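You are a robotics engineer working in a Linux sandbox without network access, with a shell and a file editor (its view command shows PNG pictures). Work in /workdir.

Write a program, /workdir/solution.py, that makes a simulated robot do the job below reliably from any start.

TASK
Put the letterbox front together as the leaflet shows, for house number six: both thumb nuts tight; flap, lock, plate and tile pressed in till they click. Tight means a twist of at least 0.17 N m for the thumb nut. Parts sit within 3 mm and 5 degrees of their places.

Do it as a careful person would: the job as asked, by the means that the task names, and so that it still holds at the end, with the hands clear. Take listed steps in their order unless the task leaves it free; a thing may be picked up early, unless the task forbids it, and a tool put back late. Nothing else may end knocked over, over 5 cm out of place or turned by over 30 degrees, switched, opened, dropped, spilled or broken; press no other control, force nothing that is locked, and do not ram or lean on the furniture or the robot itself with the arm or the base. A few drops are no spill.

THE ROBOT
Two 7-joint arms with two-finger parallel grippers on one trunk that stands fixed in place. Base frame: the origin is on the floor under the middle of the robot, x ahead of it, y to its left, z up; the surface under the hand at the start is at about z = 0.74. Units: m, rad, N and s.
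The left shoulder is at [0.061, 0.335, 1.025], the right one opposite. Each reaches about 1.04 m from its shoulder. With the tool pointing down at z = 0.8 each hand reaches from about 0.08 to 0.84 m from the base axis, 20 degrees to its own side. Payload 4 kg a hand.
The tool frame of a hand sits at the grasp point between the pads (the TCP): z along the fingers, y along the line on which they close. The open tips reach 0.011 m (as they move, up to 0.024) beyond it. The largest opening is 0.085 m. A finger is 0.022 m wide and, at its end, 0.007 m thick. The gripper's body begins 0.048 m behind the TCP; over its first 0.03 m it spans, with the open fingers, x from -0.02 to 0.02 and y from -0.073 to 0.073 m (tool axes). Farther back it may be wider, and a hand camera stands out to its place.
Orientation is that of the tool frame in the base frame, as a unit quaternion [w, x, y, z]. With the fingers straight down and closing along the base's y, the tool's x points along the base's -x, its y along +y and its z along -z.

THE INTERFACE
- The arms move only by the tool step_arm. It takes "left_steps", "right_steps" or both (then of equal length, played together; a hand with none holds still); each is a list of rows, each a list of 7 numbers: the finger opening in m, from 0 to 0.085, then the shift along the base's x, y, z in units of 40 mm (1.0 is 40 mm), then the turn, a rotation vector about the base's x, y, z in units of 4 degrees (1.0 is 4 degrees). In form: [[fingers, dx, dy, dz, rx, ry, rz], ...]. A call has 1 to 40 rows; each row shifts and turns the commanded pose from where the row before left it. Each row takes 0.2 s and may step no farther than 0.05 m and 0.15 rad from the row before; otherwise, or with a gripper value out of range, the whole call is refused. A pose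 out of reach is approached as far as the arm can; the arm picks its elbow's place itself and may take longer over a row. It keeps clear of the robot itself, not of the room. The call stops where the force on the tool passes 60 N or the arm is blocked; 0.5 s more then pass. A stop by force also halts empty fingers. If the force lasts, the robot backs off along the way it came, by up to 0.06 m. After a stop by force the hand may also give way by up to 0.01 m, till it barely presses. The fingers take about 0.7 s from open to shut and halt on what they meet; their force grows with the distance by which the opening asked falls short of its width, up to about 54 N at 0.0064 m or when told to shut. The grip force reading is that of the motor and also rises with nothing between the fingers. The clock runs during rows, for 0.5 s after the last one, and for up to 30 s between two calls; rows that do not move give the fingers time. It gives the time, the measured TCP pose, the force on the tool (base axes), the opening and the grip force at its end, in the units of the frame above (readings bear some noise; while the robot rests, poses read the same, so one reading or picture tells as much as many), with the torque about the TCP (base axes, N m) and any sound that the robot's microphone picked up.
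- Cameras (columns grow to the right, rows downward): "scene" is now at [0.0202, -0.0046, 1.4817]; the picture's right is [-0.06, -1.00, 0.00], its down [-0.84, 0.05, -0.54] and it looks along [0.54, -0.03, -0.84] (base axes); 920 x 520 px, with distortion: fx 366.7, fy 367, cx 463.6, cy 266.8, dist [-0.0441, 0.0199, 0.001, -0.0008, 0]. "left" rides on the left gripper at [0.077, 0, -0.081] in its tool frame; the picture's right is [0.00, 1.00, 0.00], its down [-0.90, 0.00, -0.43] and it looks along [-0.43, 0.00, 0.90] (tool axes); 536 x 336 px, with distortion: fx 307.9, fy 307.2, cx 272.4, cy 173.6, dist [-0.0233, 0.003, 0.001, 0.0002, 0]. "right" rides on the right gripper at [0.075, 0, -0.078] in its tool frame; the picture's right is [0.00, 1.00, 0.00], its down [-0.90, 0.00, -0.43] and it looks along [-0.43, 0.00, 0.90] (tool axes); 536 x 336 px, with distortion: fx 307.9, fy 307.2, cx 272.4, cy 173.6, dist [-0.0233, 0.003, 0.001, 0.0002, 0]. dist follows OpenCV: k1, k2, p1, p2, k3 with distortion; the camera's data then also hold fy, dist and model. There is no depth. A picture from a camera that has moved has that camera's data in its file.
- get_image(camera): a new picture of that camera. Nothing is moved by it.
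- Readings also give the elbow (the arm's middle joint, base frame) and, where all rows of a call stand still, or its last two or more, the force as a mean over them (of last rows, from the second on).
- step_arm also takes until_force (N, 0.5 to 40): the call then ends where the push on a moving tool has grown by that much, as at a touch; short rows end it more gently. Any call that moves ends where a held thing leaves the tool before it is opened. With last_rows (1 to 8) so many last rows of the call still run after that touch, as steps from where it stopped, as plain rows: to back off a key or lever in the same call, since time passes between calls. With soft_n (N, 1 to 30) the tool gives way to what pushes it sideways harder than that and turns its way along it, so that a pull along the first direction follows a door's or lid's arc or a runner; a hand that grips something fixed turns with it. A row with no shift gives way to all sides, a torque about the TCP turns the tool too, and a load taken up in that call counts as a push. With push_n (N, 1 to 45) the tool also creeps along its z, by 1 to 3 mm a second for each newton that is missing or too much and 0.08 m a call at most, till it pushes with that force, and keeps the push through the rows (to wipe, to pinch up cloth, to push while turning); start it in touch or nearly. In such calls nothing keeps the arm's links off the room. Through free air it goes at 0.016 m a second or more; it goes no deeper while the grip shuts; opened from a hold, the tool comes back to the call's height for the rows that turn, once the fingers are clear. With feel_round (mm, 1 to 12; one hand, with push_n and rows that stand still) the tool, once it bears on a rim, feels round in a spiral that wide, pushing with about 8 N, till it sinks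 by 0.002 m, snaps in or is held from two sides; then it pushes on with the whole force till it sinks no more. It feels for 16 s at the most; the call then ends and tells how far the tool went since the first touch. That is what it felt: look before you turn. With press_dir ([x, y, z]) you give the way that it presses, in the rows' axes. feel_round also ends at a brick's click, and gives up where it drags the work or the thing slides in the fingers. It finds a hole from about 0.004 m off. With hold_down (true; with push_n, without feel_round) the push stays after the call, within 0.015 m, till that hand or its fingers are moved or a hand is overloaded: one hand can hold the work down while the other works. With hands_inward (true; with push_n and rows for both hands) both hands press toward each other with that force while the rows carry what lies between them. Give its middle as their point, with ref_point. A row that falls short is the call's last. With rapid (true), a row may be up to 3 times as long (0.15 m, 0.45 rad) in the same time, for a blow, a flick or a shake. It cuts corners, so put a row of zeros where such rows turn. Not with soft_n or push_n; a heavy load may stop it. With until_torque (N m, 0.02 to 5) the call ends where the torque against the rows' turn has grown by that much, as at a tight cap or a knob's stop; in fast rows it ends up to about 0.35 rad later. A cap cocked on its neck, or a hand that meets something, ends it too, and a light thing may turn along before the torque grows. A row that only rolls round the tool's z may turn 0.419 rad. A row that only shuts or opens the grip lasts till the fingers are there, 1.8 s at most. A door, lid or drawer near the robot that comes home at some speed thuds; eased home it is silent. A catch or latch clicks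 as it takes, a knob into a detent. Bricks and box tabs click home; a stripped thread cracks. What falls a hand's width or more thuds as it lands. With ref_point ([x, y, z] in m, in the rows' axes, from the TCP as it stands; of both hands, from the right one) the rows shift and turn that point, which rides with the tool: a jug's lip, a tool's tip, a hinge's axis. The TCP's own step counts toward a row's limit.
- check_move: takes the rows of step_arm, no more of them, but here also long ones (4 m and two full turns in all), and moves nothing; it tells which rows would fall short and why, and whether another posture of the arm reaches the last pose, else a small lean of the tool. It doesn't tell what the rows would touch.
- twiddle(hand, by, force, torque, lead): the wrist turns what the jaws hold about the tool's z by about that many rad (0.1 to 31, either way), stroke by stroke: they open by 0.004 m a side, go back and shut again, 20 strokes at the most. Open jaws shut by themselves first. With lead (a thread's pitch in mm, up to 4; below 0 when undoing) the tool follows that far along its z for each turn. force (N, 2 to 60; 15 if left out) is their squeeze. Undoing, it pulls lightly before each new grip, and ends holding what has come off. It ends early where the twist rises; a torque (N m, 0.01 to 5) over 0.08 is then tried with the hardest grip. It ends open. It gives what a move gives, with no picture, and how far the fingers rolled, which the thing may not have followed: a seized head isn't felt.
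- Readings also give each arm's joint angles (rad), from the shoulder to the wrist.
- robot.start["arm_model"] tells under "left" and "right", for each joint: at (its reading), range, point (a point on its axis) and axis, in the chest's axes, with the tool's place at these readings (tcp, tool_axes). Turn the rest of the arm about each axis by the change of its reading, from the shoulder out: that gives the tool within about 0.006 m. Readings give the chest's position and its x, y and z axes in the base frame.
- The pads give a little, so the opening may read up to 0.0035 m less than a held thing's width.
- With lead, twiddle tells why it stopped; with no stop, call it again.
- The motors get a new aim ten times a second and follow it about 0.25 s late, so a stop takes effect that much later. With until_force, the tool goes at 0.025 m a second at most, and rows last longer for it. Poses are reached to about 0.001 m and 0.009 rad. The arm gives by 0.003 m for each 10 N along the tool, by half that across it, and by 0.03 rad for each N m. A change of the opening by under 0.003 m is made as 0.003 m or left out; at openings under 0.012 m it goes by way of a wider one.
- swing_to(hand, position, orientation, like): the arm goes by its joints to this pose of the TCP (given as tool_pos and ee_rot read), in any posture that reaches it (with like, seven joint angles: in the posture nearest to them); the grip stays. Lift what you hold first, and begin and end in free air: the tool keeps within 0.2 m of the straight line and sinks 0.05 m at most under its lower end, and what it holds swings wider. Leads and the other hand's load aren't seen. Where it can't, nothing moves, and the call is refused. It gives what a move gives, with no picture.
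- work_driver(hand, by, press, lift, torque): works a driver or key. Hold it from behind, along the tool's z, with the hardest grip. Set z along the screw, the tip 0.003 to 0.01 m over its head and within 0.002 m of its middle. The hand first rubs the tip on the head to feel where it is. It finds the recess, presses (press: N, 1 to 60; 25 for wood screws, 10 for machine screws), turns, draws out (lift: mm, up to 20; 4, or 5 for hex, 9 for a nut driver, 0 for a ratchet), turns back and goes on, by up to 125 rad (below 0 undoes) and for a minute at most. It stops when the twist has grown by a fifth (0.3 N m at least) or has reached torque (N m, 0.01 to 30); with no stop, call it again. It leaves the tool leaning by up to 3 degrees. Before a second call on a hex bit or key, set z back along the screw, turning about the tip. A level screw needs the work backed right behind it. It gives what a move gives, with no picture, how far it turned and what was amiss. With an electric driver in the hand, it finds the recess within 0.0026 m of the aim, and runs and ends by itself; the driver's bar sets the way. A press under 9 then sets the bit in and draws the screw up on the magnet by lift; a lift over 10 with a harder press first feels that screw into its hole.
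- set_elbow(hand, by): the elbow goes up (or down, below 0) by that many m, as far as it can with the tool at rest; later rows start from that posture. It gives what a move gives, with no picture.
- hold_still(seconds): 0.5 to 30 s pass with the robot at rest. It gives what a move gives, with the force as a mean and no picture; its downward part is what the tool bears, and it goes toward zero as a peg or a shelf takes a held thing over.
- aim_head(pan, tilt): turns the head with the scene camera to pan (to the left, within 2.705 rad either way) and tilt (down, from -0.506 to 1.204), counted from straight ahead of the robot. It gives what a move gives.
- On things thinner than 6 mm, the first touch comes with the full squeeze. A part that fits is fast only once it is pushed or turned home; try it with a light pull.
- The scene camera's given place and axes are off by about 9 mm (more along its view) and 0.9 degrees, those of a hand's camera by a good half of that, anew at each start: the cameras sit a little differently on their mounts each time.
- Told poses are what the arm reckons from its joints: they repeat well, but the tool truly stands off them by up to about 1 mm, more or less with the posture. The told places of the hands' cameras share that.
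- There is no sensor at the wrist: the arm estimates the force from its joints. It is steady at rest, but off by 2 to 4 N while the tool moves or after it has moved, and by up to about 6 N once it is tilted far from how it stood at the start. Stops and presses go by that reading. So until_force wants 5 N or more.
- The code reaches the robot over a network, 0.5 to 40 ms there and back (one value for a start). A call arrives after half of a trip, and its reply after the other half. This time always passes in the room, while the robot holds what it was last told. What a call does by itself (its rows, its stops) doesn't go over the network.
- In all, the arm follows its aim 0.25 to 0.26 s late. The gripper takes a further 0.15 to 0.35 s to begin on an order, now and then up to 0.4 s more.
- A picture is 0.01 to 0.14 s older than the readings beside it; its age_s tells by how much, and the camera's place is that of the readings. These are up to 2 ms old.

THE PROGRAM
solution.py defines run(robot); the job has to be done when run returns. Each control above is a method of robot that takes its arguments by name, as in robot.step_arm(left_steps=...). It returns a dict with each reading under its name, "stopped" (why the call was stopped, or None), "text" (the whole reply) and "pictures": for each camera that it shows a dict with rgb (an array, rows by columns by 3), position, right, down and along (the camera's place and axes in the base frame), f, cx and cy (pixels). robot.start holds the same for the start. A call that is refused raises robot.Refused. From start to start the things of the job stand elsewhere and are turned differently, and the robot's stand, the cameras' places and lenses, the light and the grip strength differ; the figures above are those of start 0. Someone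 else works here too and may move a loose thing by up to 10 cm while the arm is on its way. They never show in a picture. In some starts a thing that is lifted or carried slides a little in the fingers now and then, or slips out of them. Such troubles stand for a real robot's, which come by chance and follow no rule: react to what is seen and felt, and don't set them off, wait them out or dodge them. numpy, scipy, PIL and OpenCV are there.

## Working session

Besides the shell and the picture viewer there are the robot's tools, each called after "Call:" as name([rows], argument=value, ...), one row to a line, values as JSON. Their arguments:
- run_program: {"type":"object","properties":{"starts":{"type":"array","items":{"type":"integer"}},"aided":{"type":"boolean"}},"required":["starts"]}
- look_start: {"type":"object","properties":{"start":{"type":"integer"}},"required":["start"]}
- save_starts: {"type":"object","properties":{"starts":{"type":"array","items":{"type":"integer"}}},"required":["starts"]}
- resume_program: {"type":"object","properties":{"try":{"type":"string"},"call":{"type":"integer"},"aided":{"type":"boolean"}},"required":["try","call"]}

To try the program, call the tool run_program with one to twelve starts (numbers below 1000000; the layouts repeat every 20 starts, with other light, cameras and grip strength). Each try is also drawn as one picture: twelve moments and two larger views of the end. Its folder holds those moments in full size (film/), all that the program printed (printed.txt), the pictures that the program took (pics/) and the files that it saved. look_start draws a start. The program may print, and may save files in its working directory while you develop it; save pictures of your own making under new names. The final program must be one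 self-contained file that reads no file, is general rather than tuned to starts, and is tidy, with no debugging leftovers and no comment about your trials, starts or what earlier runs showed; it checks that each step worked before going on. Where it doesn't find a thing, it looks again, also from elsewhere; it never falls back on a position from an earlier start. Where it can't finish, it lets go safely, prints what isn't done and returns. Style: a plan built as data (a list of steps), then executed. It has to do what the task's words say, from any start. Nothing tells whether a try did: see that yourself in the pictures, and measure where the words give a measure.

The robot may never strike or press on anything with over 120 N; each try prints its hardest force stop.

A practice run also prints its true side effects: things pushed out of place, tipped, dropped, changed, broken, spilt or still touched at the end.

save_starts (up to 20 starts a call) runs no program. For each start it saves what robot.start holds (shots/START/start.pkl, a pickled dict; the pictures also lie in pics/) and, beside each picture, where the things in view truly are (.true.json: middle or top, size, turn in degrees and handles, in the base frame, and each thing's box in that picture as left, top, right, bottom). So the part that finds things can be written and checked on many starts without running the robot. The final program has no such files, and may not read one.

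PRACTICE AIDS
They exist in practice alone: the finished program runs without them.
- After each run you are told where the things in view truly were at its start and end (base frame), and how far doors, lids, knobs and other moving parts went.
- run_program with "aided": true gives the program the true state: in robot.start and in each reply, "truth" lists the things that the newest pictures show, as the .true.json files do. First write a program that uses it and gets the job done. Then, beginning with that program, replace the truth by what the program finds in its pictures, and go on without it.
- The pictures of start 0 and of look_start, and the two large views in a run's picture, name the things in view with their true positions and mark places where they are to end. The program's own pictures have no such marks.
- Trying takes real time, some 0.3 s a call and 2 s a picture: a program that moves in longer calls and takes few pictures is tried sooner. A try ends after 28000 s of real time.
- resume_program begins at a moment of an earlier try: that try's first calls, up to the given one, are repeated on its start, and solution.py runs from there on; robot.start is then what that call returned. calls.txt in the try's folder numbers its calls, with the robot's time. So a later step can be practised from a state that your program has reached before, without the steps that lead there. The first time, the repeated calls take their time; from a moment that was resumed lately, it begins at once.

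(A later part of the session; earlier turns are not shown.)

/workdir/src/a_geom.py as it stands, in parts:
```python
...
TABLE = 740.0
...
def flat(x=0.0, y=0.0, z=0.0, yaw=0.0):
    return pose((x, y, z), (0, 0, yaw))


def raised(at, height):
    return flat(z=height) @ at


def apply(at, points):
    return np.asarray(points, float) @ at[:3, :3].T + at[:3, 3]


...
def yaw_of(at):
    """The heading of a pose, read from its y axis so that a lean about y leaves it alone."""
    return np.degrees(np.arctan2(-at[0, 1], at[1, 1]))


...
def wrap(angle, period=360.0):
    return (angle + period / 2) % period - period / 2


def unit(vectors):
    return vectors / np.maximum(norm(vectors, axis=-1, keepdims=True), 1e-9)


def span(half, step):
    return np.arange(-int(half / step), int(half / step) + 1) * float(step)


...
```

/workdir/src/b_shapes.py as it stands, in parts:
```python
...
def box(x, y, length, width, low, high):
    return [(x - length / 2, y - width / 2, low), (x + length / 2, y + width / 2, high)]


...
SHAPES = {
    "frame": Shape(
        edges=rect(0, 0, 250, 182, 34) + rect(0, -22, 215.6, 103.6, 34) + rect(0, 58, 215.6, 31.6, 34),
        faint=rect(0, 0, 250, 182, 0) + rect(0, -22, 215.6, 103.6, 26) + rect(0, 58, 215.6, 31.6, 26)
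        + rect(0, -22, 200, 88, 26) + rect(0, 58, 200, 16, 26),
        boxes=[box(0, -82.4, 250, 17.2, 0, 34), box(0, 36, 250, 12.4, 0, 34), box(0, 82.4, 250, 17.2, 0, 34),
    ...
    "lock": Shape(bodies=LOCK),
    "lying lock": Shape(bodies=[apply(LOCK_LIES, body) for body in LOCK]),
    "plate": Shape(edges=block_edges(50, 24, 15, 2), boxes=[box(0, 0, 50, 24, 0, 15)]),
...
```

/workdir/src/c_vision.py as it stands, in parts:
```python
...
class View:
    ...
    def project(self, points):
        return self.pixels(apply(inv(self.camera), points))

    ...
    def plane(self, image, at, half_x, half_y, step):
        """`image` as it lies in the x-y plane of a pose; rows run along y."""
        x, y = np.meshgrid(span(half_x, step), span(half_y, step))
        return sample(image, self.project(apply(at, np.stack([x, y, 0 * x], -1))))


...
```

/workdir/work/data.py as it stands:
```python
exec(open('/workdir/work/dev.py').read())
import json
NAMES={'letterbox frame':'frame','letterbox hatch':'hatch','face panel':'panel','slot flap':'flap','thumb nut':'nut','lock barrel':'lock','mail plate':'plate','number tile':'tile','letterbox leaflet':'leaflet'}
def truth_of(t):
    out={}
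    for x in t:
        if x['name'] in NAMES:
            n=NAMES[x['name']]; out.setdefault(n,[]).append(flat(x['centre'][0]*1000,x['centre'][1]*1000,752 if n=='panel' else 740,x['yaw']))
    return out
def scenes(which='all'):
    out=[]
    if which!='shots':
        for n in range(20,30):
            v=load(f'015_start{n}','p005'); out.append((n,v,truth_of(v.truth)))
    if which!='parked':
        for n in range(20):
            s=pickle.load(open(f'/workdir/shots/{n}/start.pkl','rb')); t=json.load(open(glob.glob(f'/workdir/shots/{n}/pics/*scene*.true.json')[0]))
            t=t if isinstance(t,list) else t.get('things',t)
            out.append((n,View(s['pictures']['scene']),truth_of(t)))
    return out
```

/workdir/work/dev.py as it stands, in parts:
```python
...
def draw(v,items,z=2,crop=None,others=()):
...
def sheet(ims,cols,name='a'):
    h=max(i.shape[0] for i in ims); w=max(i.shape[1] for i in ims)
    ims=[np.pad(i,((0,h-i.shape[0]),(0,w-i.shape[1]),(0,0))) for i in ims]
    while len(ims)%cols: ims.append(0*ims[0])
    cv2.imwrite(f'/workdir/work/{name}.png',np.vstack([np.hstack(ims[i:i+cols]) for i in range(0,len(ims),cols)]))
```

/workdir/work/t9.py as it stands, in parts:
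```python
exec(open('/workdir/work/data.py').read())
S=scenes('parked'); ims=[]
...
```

View /workdir/work/a.png

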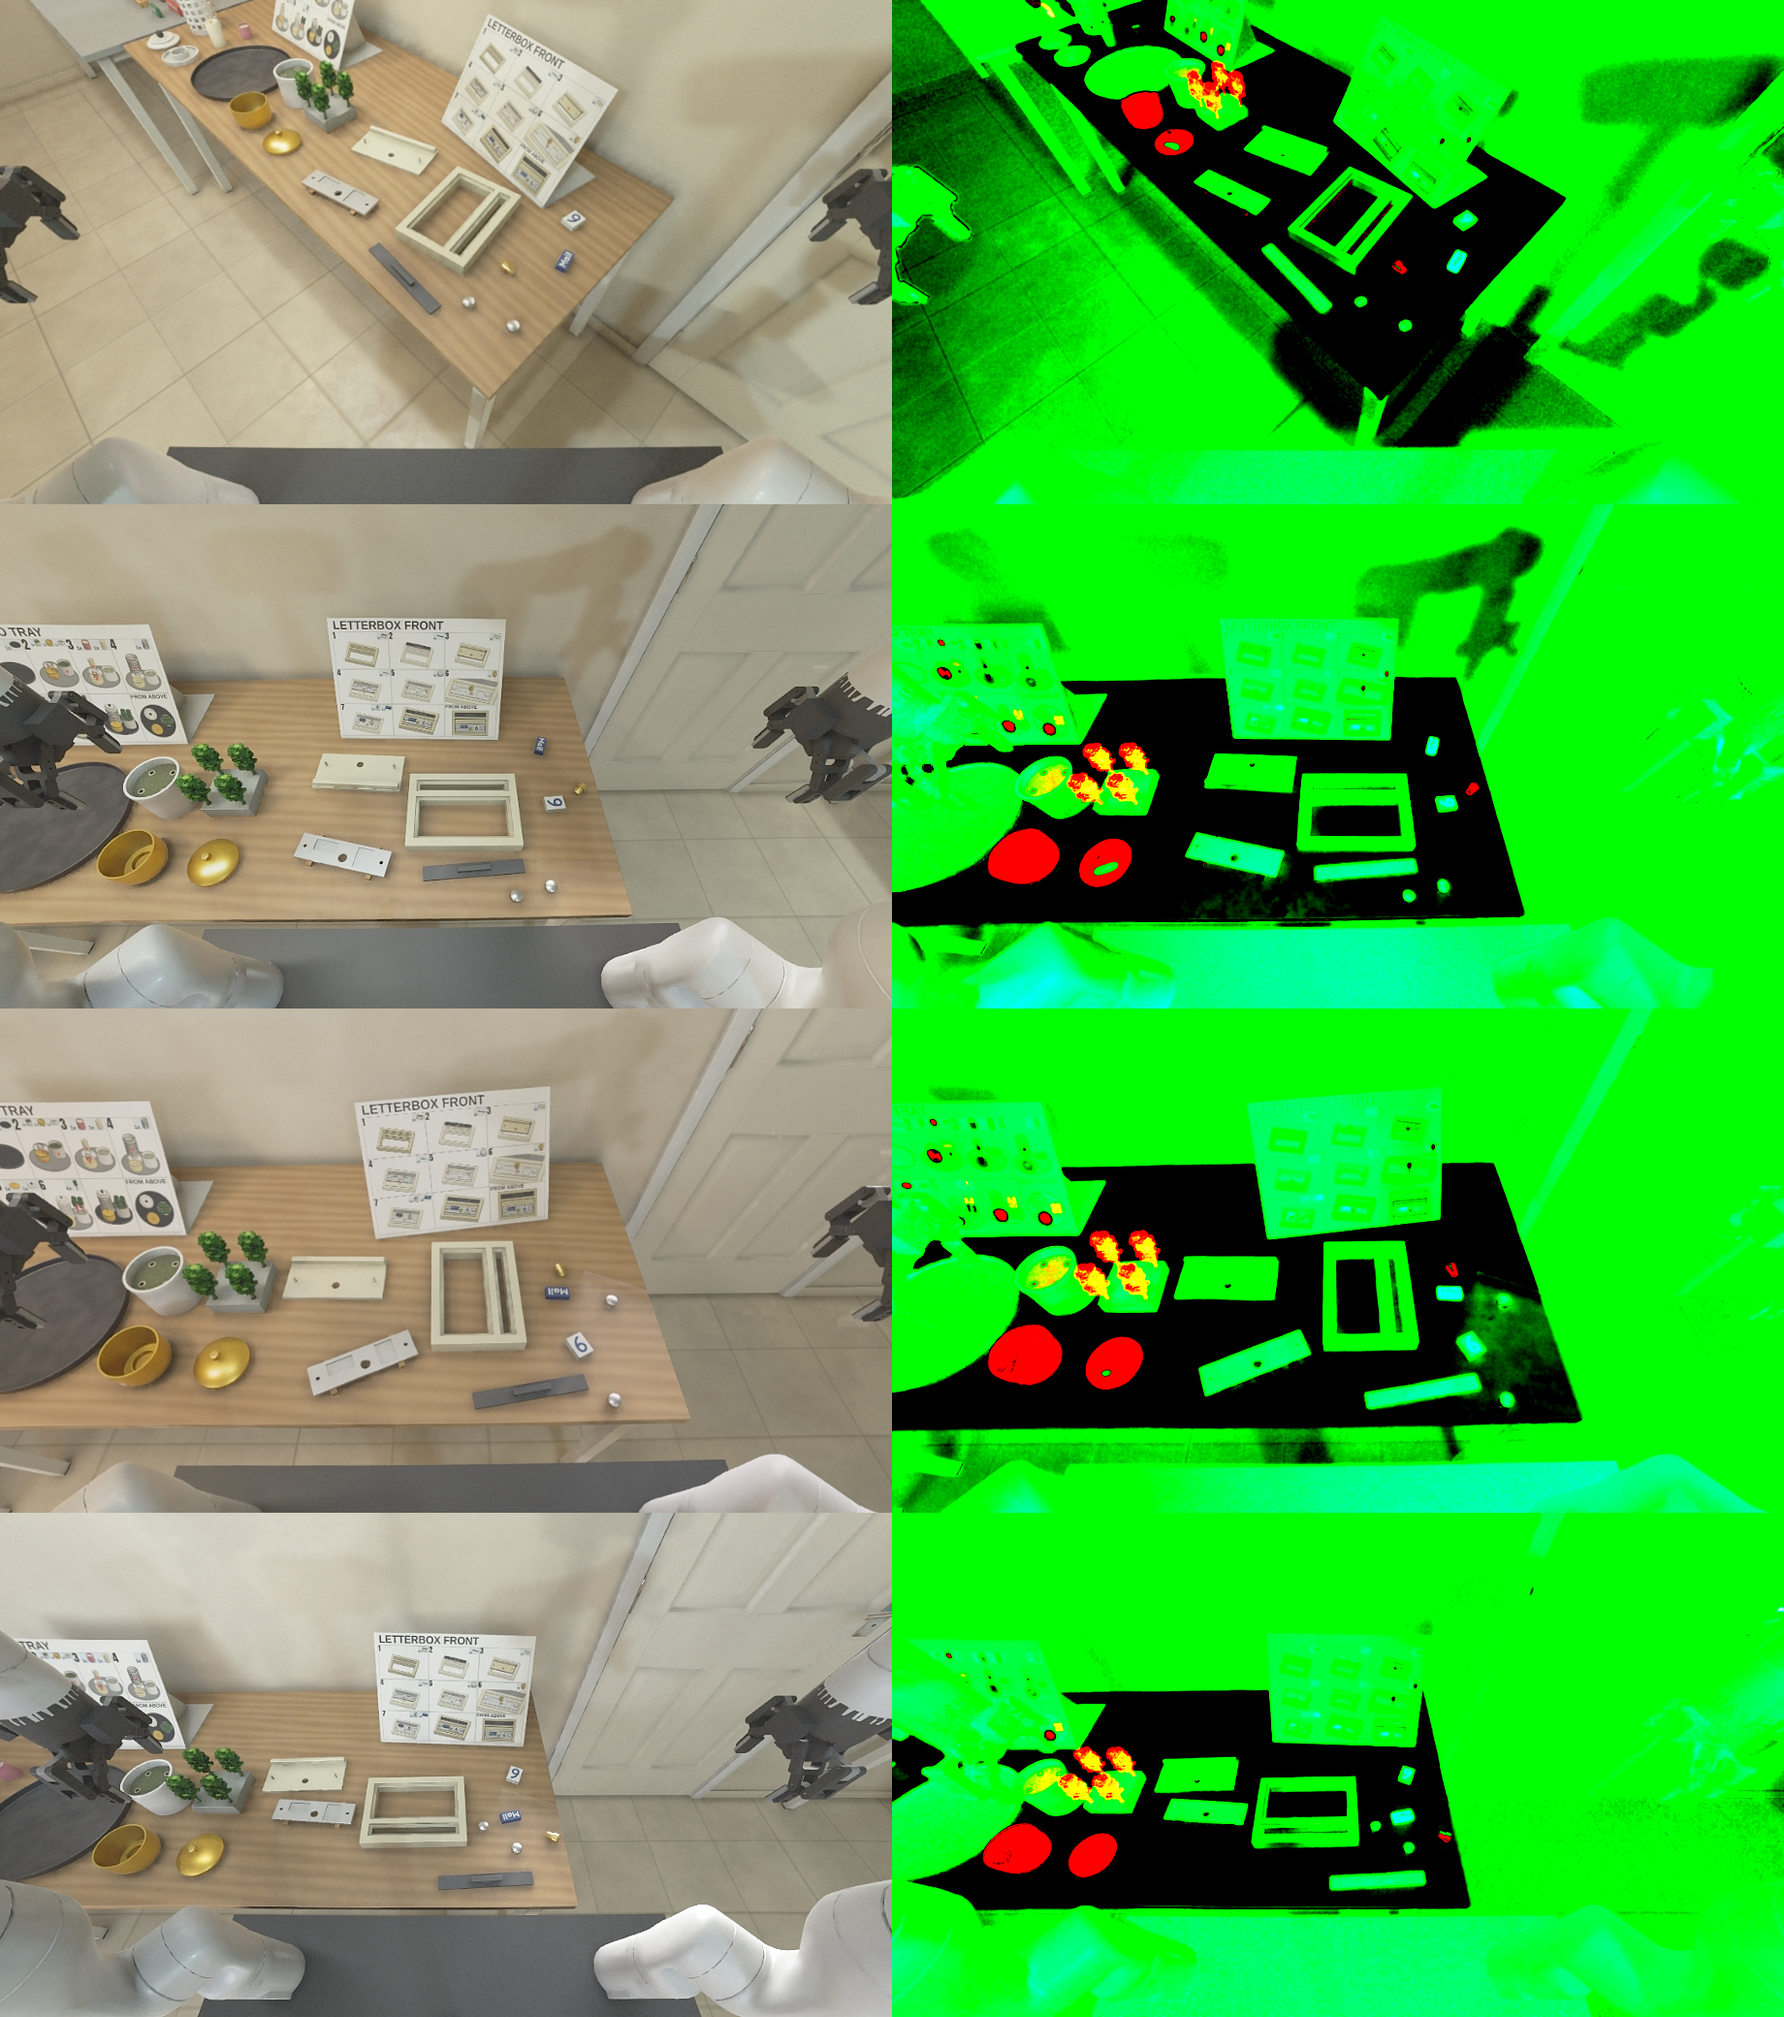

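```bash
cd /workdir; cat > src/d_finder.py <<'EOF'


# ---------------------------------------------------------------- finding the parts from afar

AREA = flat(580, 60, TABLE), 460, 620   # the middle and the half sides of what the hands can get at


def ramp(values, start, full):
    return np.clip((values - start) / (full - start), 0, 1).astype(np.float32)


def stencil(boxes, yaw, step):
    """Even weights on the ground that boxes cover, turned about its middle."""
    half = max(norm(np.abs(corners).max(0)[:2]) for corners in boxes)
    x, y = np.meshgrid(span(half, step), span(half, step))
    local = apply(flat(yaw=-yaw), np.stack([x, y, 0 * x], -1))[..., :2]
    mask = np.any([((local >= low[:2]) & (local <= high[:2])).all(-1) for low, high in boxes], 0)
    return (mask / mask.sum()).astype(np.float32)


def fence(length, width, gap, thick=8):
    """Boxes that run round a rectangle at a distance."""
    x, y = (length + thick) / 2 + gap, (width + thick) / 2 + gap
    return [box(i * x, j * y, 2 * x * abs(j) + thick, 2 * y * abs(i) + thick, 0, 0)
            for i, j in ((-1, 0), (1, 0), (0, -1), (0, 1))]


def cloud(shape, step=8.0):
    """Points all through a shape."""
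    boxes = shape.boxes + [box(x, y, across, across, low, high) for x, y, across, low, high in shape.posts]
    grids = [np.stack(np.meshgrid(*(np.linspace(a, b, int((b - a) / step) + 2) for a, b in zip(low, high))), -1)
             for low, high in boxes]
    return np.vstack([grid.reshape(-1, 3) for grid in grids] + [body[::4] for body in shape.bodies])


@dataclass
class Patch:
    """How a thing shows from afar: one material on its face, another all round it."""
    material: str
    face: list
    ground: str
    around: list
    height: float
    period: float = 180.0


PATCHES = {
    "frame": Patch("pale", SHAPES["frame"].boxes, "wood", fence(250, 182, 22), 30, 360),
    "hatch": Patch("pale", [box(0, 0, 208, 96, 0, 0)], "wood", fence(214, 102, 10), 9),
    "panel": Patch("pale", [box(0, 0, 196, 50, 0, 0)], "wood", fence(202, 56, 8), 18),
    "flap": Patch("dark", [box(0, 0, 208, 26, 0, 0)], "wood", fence(214, 30, 6), 6),
    "plate": Patch("blue", [box(0, 0, 48, 24, 0, 0)], "bare", fence(50, 24, 8), 9),
    "tile": Patch("speck", [box(0, 0, 34, 44, 0, 0)], "bare", fence(34, 44, 8), 9),
    "nut": Patch("speck", [box(0, 0, 20, 20, 0, 0)], "bare", fence(24, 24, 6), 11, 5),
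    "lying lock": Patch("brass", [box(0, 0, 20, 16, 0, 0)], "bare", fence(28, 22, 6), 11),
}


class Overview:
    """A picture of the whole table, with a map for each material of how surely the pixels show it."""

    def __init__(self, view):
        self.view = view
        red, green, blue = np.moveaxis(np.log(cv2.GaussianBlur(view.rgb, (0, 0), 0.6) + 8), 2, 0)
        traits = np.dstack([(red + green + blue) / 3, red - green, green - blue])
        ahead = view.plane(traits, flat(500, 50, TABLE), 280, 380, 8).reshape(-1, 3)
        low, high = np.percentile(ahead[:, 1], (60, 90))
        wood = np.median(ahead[(ahead[:, 1] >= low) & (ahead[:, 1] <= high)], 0)
        light, redness, yellowness = np.moveaxis(traits - wood, 2, 0)
        pallor = -redness - yellowness
        sheen = cv2.medianBlur(np.uint8(np.clip(pallor, 0, 0.3) * 800), 41) / 800
        plain, speck = ramp(pallor, 0.12, 0.28), ramp(pallor - sheen, 0.08, 0.22)
        coloured = ramp(yellowness - redness, 0.1, 0.24)

        count, labels, sizes, _ = cv2.connectedComponentsWithStats(cv2.morphologyEx(
            np.uint8((np.abs(redness) < 0.05) & (np.abs(pallor) < 0.1) & (light > -0.3)), cv2.MORPH_OPEN, np.ones((5, 5))))
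        self.table = self.mask(np.argwhere(labels == 1 + sizes[1:, cv2.CC_STAT_AREA].argmax())[:, ::-1])
        near = cv2.dilate(self.table, np.ones((21, 21)))
        self.maps = {"wood": 1 - np.maximum(plain, coloured), "bare": 1 - np.maximum(speck, coloured),
                     "pale": near * plain * ramp(light, -0.05, 0.2), "dark": near * plain * ramp(light, 0.15, -0.05),
                     "speck": near * speck, "blue": near * ramp(pallor, 0.45, 0.7),
                     "brass": near * ramp(yellowness - np.abs(redness), 0.04, 0.16)}

    def mask(self, pixels):
        out = np.zeros(self.view.rgb.shape[:2], np.float32)
        return cv2.fillConvexPoly(out, cv2.convexHull(np.round(pixels).astype(np.int32)), 1.0)

    def level(self, image, height, step):
        middle, half_x, half_y = AREA
        return self.view.plane(image, raised(middle, height), half_x, half_y, step)

    def spot(self, name, step=2.5):
        """The pose on the table at which a thing matches best, and how well it does, from 0 to 1."""
        patch, (middle, half_x, half_y) = PATCHES[name], AREA
        face, around = (self.level(self.maps[key], patch.height, step) for key in (patch.material, patch.ground))
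        best = middle, 0.0
        for yaw in np.arange(0, patch.period, 5):
            match = (cv2.filter2D(face, -1, stencil(patch.face, yaw, step), borderType=cv2.BORDER_CONSTANT) ** 2
                     * cv2.filter2D(around, -1, stencil(patch.around, yaw, step), borderType=cv2.BORDER_CONSTANT))
            _, merit, _, (column, row) = cv2.minMaxLoc(match)
            if merit > best[1]:
                best = middle @ flat(span(half_x, step)[column], span(half_y, step)[row], 0, yaw), merit
        return best

    def blot(self, name, at):
        """Paints a thing that has been found over with bare table."""
        covered = cv2.dilate(self.mask(self.view.project(apply(at, cloud(SHAPES[name])))), np.ones((7, 7))) > 0
        for key, values in self.maps.items():
            values[covered] = key in ("wood", "bare")

    def clutter(self, step=10.0):
        """Points that may lie within the things not painted over. The tallest are leaflets, which lean back."""
        middle, half_x, half_y = AREA
        layers = [self.level(self.maps["wood"], height, step) < 0.1 for height in np.arange(0, 280, step)]
        table = self.level(cv2.erode(self.table, np.ones((13, 13))), 0, step) > 0.5
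        solid = np.logical_and.accumulate([table & layer for layer in layers])
        layer, row, column = np.nonzero(solid)
        points = apply(middle, np.c_[span(half_x, step)[column], span(half_y, step)[row], layer * step])
        points[:, :2] += unit(points[:, :2]) * (0.45 * step * layer * solid[-1, row, column])[:, None]
        return points
EOF
cat > work/t10.py <<'EOF'
exec(open('/workdir/work/data.py').read())
import time
ims=[]
for n,v,t in scenes(sys.argv[1]):
    o=Overview(v); line_=f'{n}: '; d=None; t0=time.time(); found=[]
    for name in ('frame','hatch','panel','flap','plate','tile','nut','nut','lying lock','nut','lying lock'):
        at,m=o.spot(name); key=name.split()[-1]
        if name=='panel': at=raised(at,12)
        if len(found)>=9: line_+=f'(next {m:.2f}) '; continue
        o.blot(name,at); found.append((name,at))
        if key not in t: line_+=f'{key[:3]} ({m:.2f}) | '; continue
        if d is None: d=t[key][0][:2,3]-at[:2,3]
        e=min(norm(a[:2,3]-at[:2,3]-d) for a in t[key]); dy=wrap(yaw_of(at)-yaw_of(t[key][0]),PATCHES[name].period)
        line_+=f'{key[:3]} {m:.2f} {e:.0f}{"!!" if e>20 else ""} | '
    print(line_)
    P=o.clutter(); im=np.zeros((400,440,3),np.uint8)
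    def px(p): return np.c_[(750-p[:,1])/3,(1250-p[:,0])/3].astype(int)
    for p,q in sorted(zip(P[:,2],map(tuple,px(P)))): cv2.rectangle(im,(int(q[0])-1,int(q[1])-1),(int(q[0])+2,int(q[1])+2),[int(c) for c in cv2.applyColorMap(np.uint8([[min(255,(p-740)*.9+10)]]),cv2.COLORMAP_JET)[0,0]],-1)
    for name,at in found:
        for q in px(apply(at,cloud(SHAPES[name]))): cv2.circle(im,(int(q[0]),int(q[1])),1,(255,255,255),-1)
    cv2.putText(im,str(n),(5,390),0,.7,(255,255,255),2); ims.append(im)
sheet(ims[:12],4)
EOF
python3 work/t10.py parked
```

```text
20: fra 0.88 0 | hat 0.97 4 | pan 0.92 5 | fla 0.97 4 | pla 0.63 12 | til 1.00 6 | nut 0.91 5 | nut 0.89 360!! | loc 0.95 6 | (next 0.89) (next 0.52) 
21: fra 0.93 0 | hat 0.93 7 | pan 0.91 2 | fla 0.97 4 | pla 0.87 6 | til 0.98 4 | nut 0.89 4 | nut 0.85 3 | loc 0.93 10 | (next 0.84) (next 0.53) 
22: fra 0.97 0 | hat 0.97 12 | pan 0.93 5 | fla 0.95 4 | pla 0.80 2 | til 0.98 4 | nut 0.90 448!! | nut 0.89 6 | loc 0.87 3 | (next 0.87) (next 0.54) 
23: fra 0.94 0 | hat 0.97 14 | pan 0.91 7 | fla 1.00 2 | pla 0.83 2 | til 1.00 3 | nut 0.90 342!! | nut 0.89 4 | loc 0.90 4 | (next 0.89) (next 0.50) 
24: fra 0.85 0 | hat 0.96 7 | pan 0.89 2 | fla 0.99 4 | pla 0.92 3 | til 0.99 3 | nut 0.91 260!! | nut 0.95 236!! | loc 0.91 12 | (next 0.85) (next 0.51) 
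25: fra 0.96 0 | hat 0.98 2 | pan 0.92 4 | fla 0.97 4 | pla 0.89 2 | til 0.98 6 | nut 0.89 5 | nut 0.89 4 | loc 1.00 5 | (next 0.83) (next 0.51) 
26: fra 0.90 0 | hat 0.94 4 | pan 0.93 4 | fla 0.99 5 | pla 0.71 9 | til 0.97 4 | nut 0.90 6 | nut 0.86 2 | loc 0.55 12 | (next 0.70) (next 0.52) 
27: fra 0.89 0 | hat 0.95 7 | pan 0.88 7 | fla 0.99 2 | pla 0.70 2 | til 1.00 4 | nut 0.89 458!! | nut 0.92 449!! | loc 0.93 14 | (next 0.85) (next 0.52) 
28: fra 0.91 0 | hat 0.95 4 | pan 0.92 3 | fla 0.95 4 | pla 0.88 2 | til 1.00 4 | nut 0.92 8 | nut 0.83 425!! | loc 0.53 850!! | (next 0.82) (next 0.66) 
29: fra 0.94 0 | hat 0.96 8 | pan 0.92 6 | fla 0.93 5 | pla 0.80 4 | til 0.96 5 | nut 0.89 4 | nut 0.86 313!! | loc 0.50 5 | (next 0.86) (next 0.50) 
```

View /workdir/work/a.png

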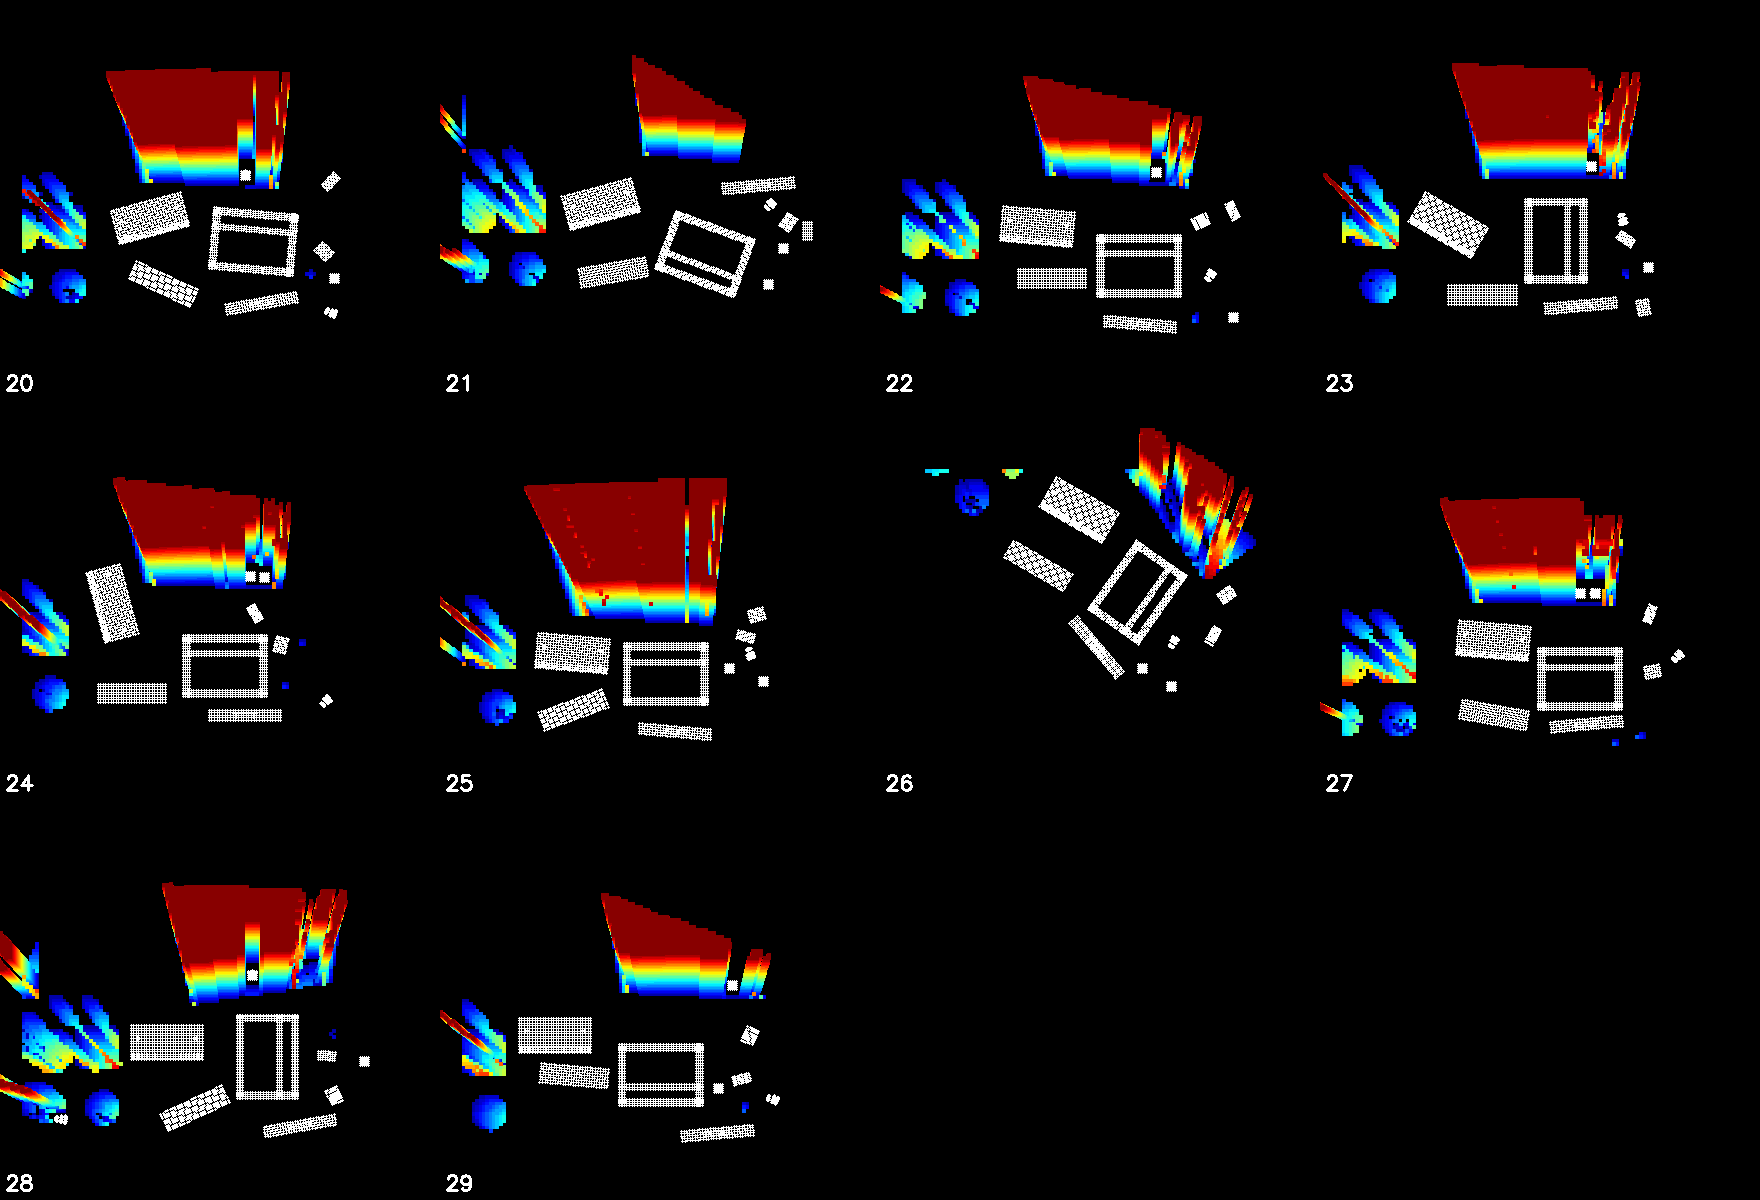

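```bash
cd /workdir; python3 - <<'EOF'
p='src/d_finder.py'; s=open(p).read()
s=s.replace('''        self.maps = {"wood": 1 - np.maximum(plain, coloured), "bare": 1 - np.maximum(speck, coloured),''','''        self.maps = {"wood": 1 - np.maximum(plain, coloured), "bare": 1 - np.maximum((plain + speck) / 2, coloured),''')
s=s.replace('''"brass": near * ramp(yellowness - np.abs(redness), 0.04, 0.16)}''','''"brass": near * np.maximum(ramp(yellowness - np.abs(redness), 0.03, 0.12), 0.6 * speck)}''')
s=s.replace('''borderType=cv2.BORDER_CONSTANT) ** 2
''','''borderType=cv2.BORDER_CONSTANT)
''')
open(p,'w').write(s)
EOF
python3 work/t10.py all | cut -c1-170
```

```text
Still running in the background as job /tmp/bash_jobs.1000/bb3cf9574312 (pid 3025).
```

```bash
cat /tmp/bash_jobs.1000/bb3cf9574312/stdout; ps aux --sort=-%cpu | head -5
```

```text
USER       PID %CPU %MEM    VSZ   RSS TTY      STAT START   TIME COMMAND
root         1  0.2  0.3  65572 13380 ?        S<Ll 04:16   0:13 /process_api --firecracker-init --addr 0.0.0.0:2024 --max-ws-buffer-size 32768 --block-local-connections --log-vsock-port 5002 --control-vsock-port 5001 --listen-vsock-port 2024 --tcp-readiness-only --auth-required
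```

```bash
kill -- -$(cat /tmp/bash_jobs.1000/bb3cf9574312/pid); cd /workdir; cat > work/t9.py <<'EOF'
exec(open('/workdir/work/data.py').read())
import time
n,v,t=scenes('parked')[0]
t0=time.time(); o=Overview(v); print(time.time()-t0,{k:m.dtype for k,m in o.maps.items()})
for name in ('frame','tile','nut'):
    t0=time.time(); o.spot(name); print(name,time.time()-t0)
t0=time.time(); P=o.clutter(); print(time.time()-t0,len(P))
EOF
timeout 100 python3 work/t9.py
```

```text
0.03688669204711914 {'wood': dtype('float32'), 'bare': dtype('float32'), 'pale': dtype('float32'), 'dark': dtype('float32'), 'speck': dtype('float32'), 'blue': dtype('float32'), 'brass': dtype('float32')}
frame 1.2054877281188965
tile 0.500342845916748
nut 0.023023366928100586
0.0195920467376709 34924
```

```bash
cd /workdir; sed -i 's/\[int(c) for c in cv2.applyColorMap(np.uint8(\[\[min(255,(p-740)\*.9+10)\]\]),cv2.COLORMAP_JET)\[0,0\]\]/LUT[int(min(255,(p-740)*.9+10))]/; s/^ims=\[\]/ims=[]; LUT=cv2.applyColorMap(np.arange(256,dtype=np.uint8)[None],cv2.COLORMAP_JET)[0].tolist()/' work/t10.py; time timeout 400 python3 work/t10.py all | cut -c1-170
```

```text
20: fra 0.93 0 | hat 0.98 4 | pan 0.95 5 | fla 0.98 4 | pla 0.79 12 | til 1.00 6 | nut 0.95 5 | nut 0.93 3 | loc 0.99 6 | (next 0.66) (next 0.55) 
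21: fra 0.95 0 | hat 0.94 7 | pan 0.95 2 | fla 0.98 4 | pla 0.92 6 | til 0.98 4 | nut 0.94 4 | nut 0.92 3 | loc 0.96 6 | (next 0.64) (next 0.55) 
22: fra 0.97 0 | hat 0.98 12 | pan 0.96 5 | fla 0.95 4 | pla 0.87 4 | til 0.99 4 | nut 0.94 6 | nut 0.93 5 | loc 0.96 3 | (next 0.65) (next 0.55) 
23: fra 0.96 0 | hat 0.98 16 | pan 0.95 7 | fla 1.00 4 | pla 0.89 4 | til 1.00 4 | nut 0.94 6 | nut 0.94 7 | loc 0.97 7 | (next 0.67) (next 0.52) 
24: fra 0.89 0 | hat 0.98 7 | pan 0.93 2 | fla 0.99 4 | pla 0.95 4 | til 1.00 3 | nut 0.92 4 | nut 0.89 7 | loc 0.96 14 | (next 0.67) (next 0.53) 
25: fra 0.98 0 | hat 0.99 1 | pan 0.96 4 | fla 0.98 4 | pla 0.93 2 | til 0.98 6 | nut 0.94 5 | nut 0.94 4 | loc 1.00 5 | (next 0.66) (next 0.53) 
26: fra 0.91 0 | hat 0.94 6 | pan 0.96 3 | fla 1.00 4 | pla 0.83 7 | til 0.97 4 | nut 0.95 7 | nut 0.93 5 | loc 0.79 10 | (next 0.63) (next 0.56) 
27: fra 0.90 0 | hat 0.97 12 | pan 0.91 8 | fla 0.99 4 | pla 0.82 5 | til 1.00 5 | nut 0.91 2 | nut 0.89 1 | loc 0.94 11 | (next 0.65) (next 0.55) 
28: fra 0.93 0 | hat 0.97 2 | pan 0.95 1 | fla 0.95 5 | pla 0.91 4 | til 0.85 6 | nut 0.72 13 | nut 0.66 271!! | loc 0.76 4 | (next 0.66) (next 0.55) 
29: fra 0.95 0 | hat 0.97 8 | pan 0.96 6 | fla 0.94 5 | pla 0.82 4 | til 0.97 5 | nut 0.94 4 | nut 0.93 4 | loc 0.76 1 | (next 0.66) (next 0.52) 
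0: fra 0.98 0 | hat 0.97 5 | pan 0.97 2 | fla 0.98 3 | pla 0.88 3 | til 1.00 0 | nut 0.95 4 | nut 0.95 3 | loc 0.98 4 | (next 0.65) (next 0.67) 
1: fra 0.91 0 | hat 0.98 7 | pan 0.96 3 | fla 0.92 5 | pla 0.25 8 | til 0.75 2 | nut 0.89 7 | nut 0.71 645!! | loc 0.95 3 | (next 0.66) (next 0.55) 
2: fra 0.94 0 | hat 0.99 3 | pan 0.97 4 | fla 0.99 2 | pla 0.82 3 | til 0.98 2 | nut 0.96 3 | nut 0.93 2 | loc 0.68 10 | (next 0.66) (next 0.56) 
3: fra 0.90 0 | hat 0.99 5 | pan 0.95 6 | fla 0.98 9 | pla 0.88 11 | til 1.00 14 | nut 0.95 14 | nut 0.94 14 | loc 0.77 7 | (next 0.74) (next 0.54) 
4: fra 0.92 0 | hat 0.75 11 | pan 0.97 6 | fla 0.92 5 | pla 0.89 12 | til 0.87 8 | nut 0.69 10 | nut 0.64 191!! | loc 0.53 849!! | (next 0.67) (next 0.68) 
5: fra 0.98 0 | hat 0.99 10 | pan 0.95 7 | fla 0.99 7 | pla 0.85 6 | til 0.98 8 | nut 0.95 7 | nut 0.93 6 | loc 0.98 15 | (next 0.76) (next 0.53) 
6: fra 0.91 0 | hat 0.50 56!! | pan 0.80 6 | fla 0.99 4 | pla 0.86 4 | til 0.97 7 | nut 0.96 5 | nut 0.93 5 | loc 0.77 12 | (next 0.74) (next 0.58) 
7: fra 0.58 0 | hat 0.45 443!! | pan 0.52 449!! | fla 0.89 251!! | pla 0.26 400!! | til 0.65 106!! | nut 0.91 182!! | nut 0.70 155!! | loc 0.68 714!! | (next 0.62) (next 
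8: fra 0.58 0 | hat 0.97 12 | pan 0.95 16 | fla 1.00 13 | pla 0.90 7 | til 1.00 14 | nut 0.95 11 | nut 0.93 19 | loc 0.84 7 | (next 0.71) (next 0.56) 
9: fra 0.86 0 | hat 0.99 1 | pan 0.96 2 | fla 0.99 6 | pla 0.93 5 | til 0.99 9 | nut 0.93 7 | nut 0.90 5 | loc 0.91 15 | (next 0.74) (next 0.53) 
10: fra 0.96 0 | hat 0.98 4 | pan 0.97 5 | fla 0.99 4 | pla 0.92 2 | til 1.00 5 | nut 0.94 3 | nut 0.93 3 | loc 0.87 3 | (next 0.64) (next 0.55) 
11: fra 0.96 0 | hat 0.99 7 | pan 0.94 8 | fla 0.76 6 | pla 0.96 1 | til 0.99 1 | nut 0.91 4 | nut 0.91 3 | loc 0.99 2 | (next 0.78) (next 0.53) 
12: fra 0.99 0 | hat 0.96 12 | pan 0.96 9 | fla 1.00 4 | pla 0.92 4 | til 0.98 3 | nut 0.95 4 | nut 0.94 6 | loc 0.94 8 | (next 0.76) (next 0.53) 
13: fra 0.97 0 | hat 0.98 11 | pan 0.96 12 | fla 1.00 5 | pla 0.92 4 | til 0.99 4 | nut 0.93 4 | nut 0.92 6 | loc 0.82 4 | (next 0.74) (next 0.52) 
14: fra 0.91 0 | hat 0.99 4 | pan 0.95 2 | fla 0.99 4 | pla 0.84 6 | til 0.94 4 | nut 0.95 5 | nut 0.94 4 | loc 0.97 5 | (next 0.64) (next 0.54) 
15: fra 0.90 0 | hat 0.99 6 | pan 0.96 4 | fla 0.95 1 | pla 0.95 3 | til 0.76 16 | nut 0.94 8 | nut 0.94 4 | loc 0.91 9 | (next 0.68) (next 0.54) 
16: fra 0.93 0 | hat 0.98 5 | pan 0.95 7 | fla 0.99 4 | pla 0.92 3 | til 0.96 1 | nut 0.94 3 | nut 0.90 5 | loc 0.96 9 | (next 0.68) (next 0.56) 
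17: fra 0.98 0 | hat 0.96 1 | pan 0.96 1 | fla 0.97 4 | pla 0.89 2 | til 0.99 4 | nut 0.95 4 | nut 0.94 1 | loc 1.00 5 | (next 0.73) (next 0.55) 
18: fra 0.93 0 | hat 0.98 10 | pan 0.95 10 | fla 1.00 5 | pla 0.89 4 | til 1.00 5 | nut 0.91 9 | nut 0.88 7 | loc 0.98 8 | (next 0.79) (next 0.53) 
19: fra 0.86 0 | hat 0.98 10 | pan 0.94 8 | fla 0.99 5 | pla 0.94 12 | til 1.00 10 | nut 0.95 10 | nut 0.89 12 | loc 0.77 17 | (next 0.75) (next 0.51) 
real	2m20.737s
user	2m20.557s
sys	0m0.517s
```

```bash
cd /workdir; cat > work/t9.py <<'EOF'
exec(open('/workdir/work/data.py').read())
S={n:(v,t) for n,v,t in scenes('all')}; ims=[]
for n in (28,7,18):
    v,t=S[n]; o=Overview(v); im=draw(v,[],z=1)
    for name in ('frame','hatch','panel','flap','plate','tile','nut','nut','lying lock','nut','nut','nut','lying lock'):
        at,m=o.spot(name); o.blot(name,at); q=v.project(at[:3,3]+[0,0,10]).astype(int); cv2.putText(im,f'{name[:2]}{m*100:.0f}',tuple(int(k) for k in q),0,.45,(0,0,255),1)
    o=Overview(v); m=o.maps
    ims+= [im,(255*np.dstack([o.table*.5,m['speck'],1-m['bare']])).astype(np.uint8)]
sheet(ims,2)
EOF
timeout 300 python3 work/t9.py
```

```text
(no output)
```

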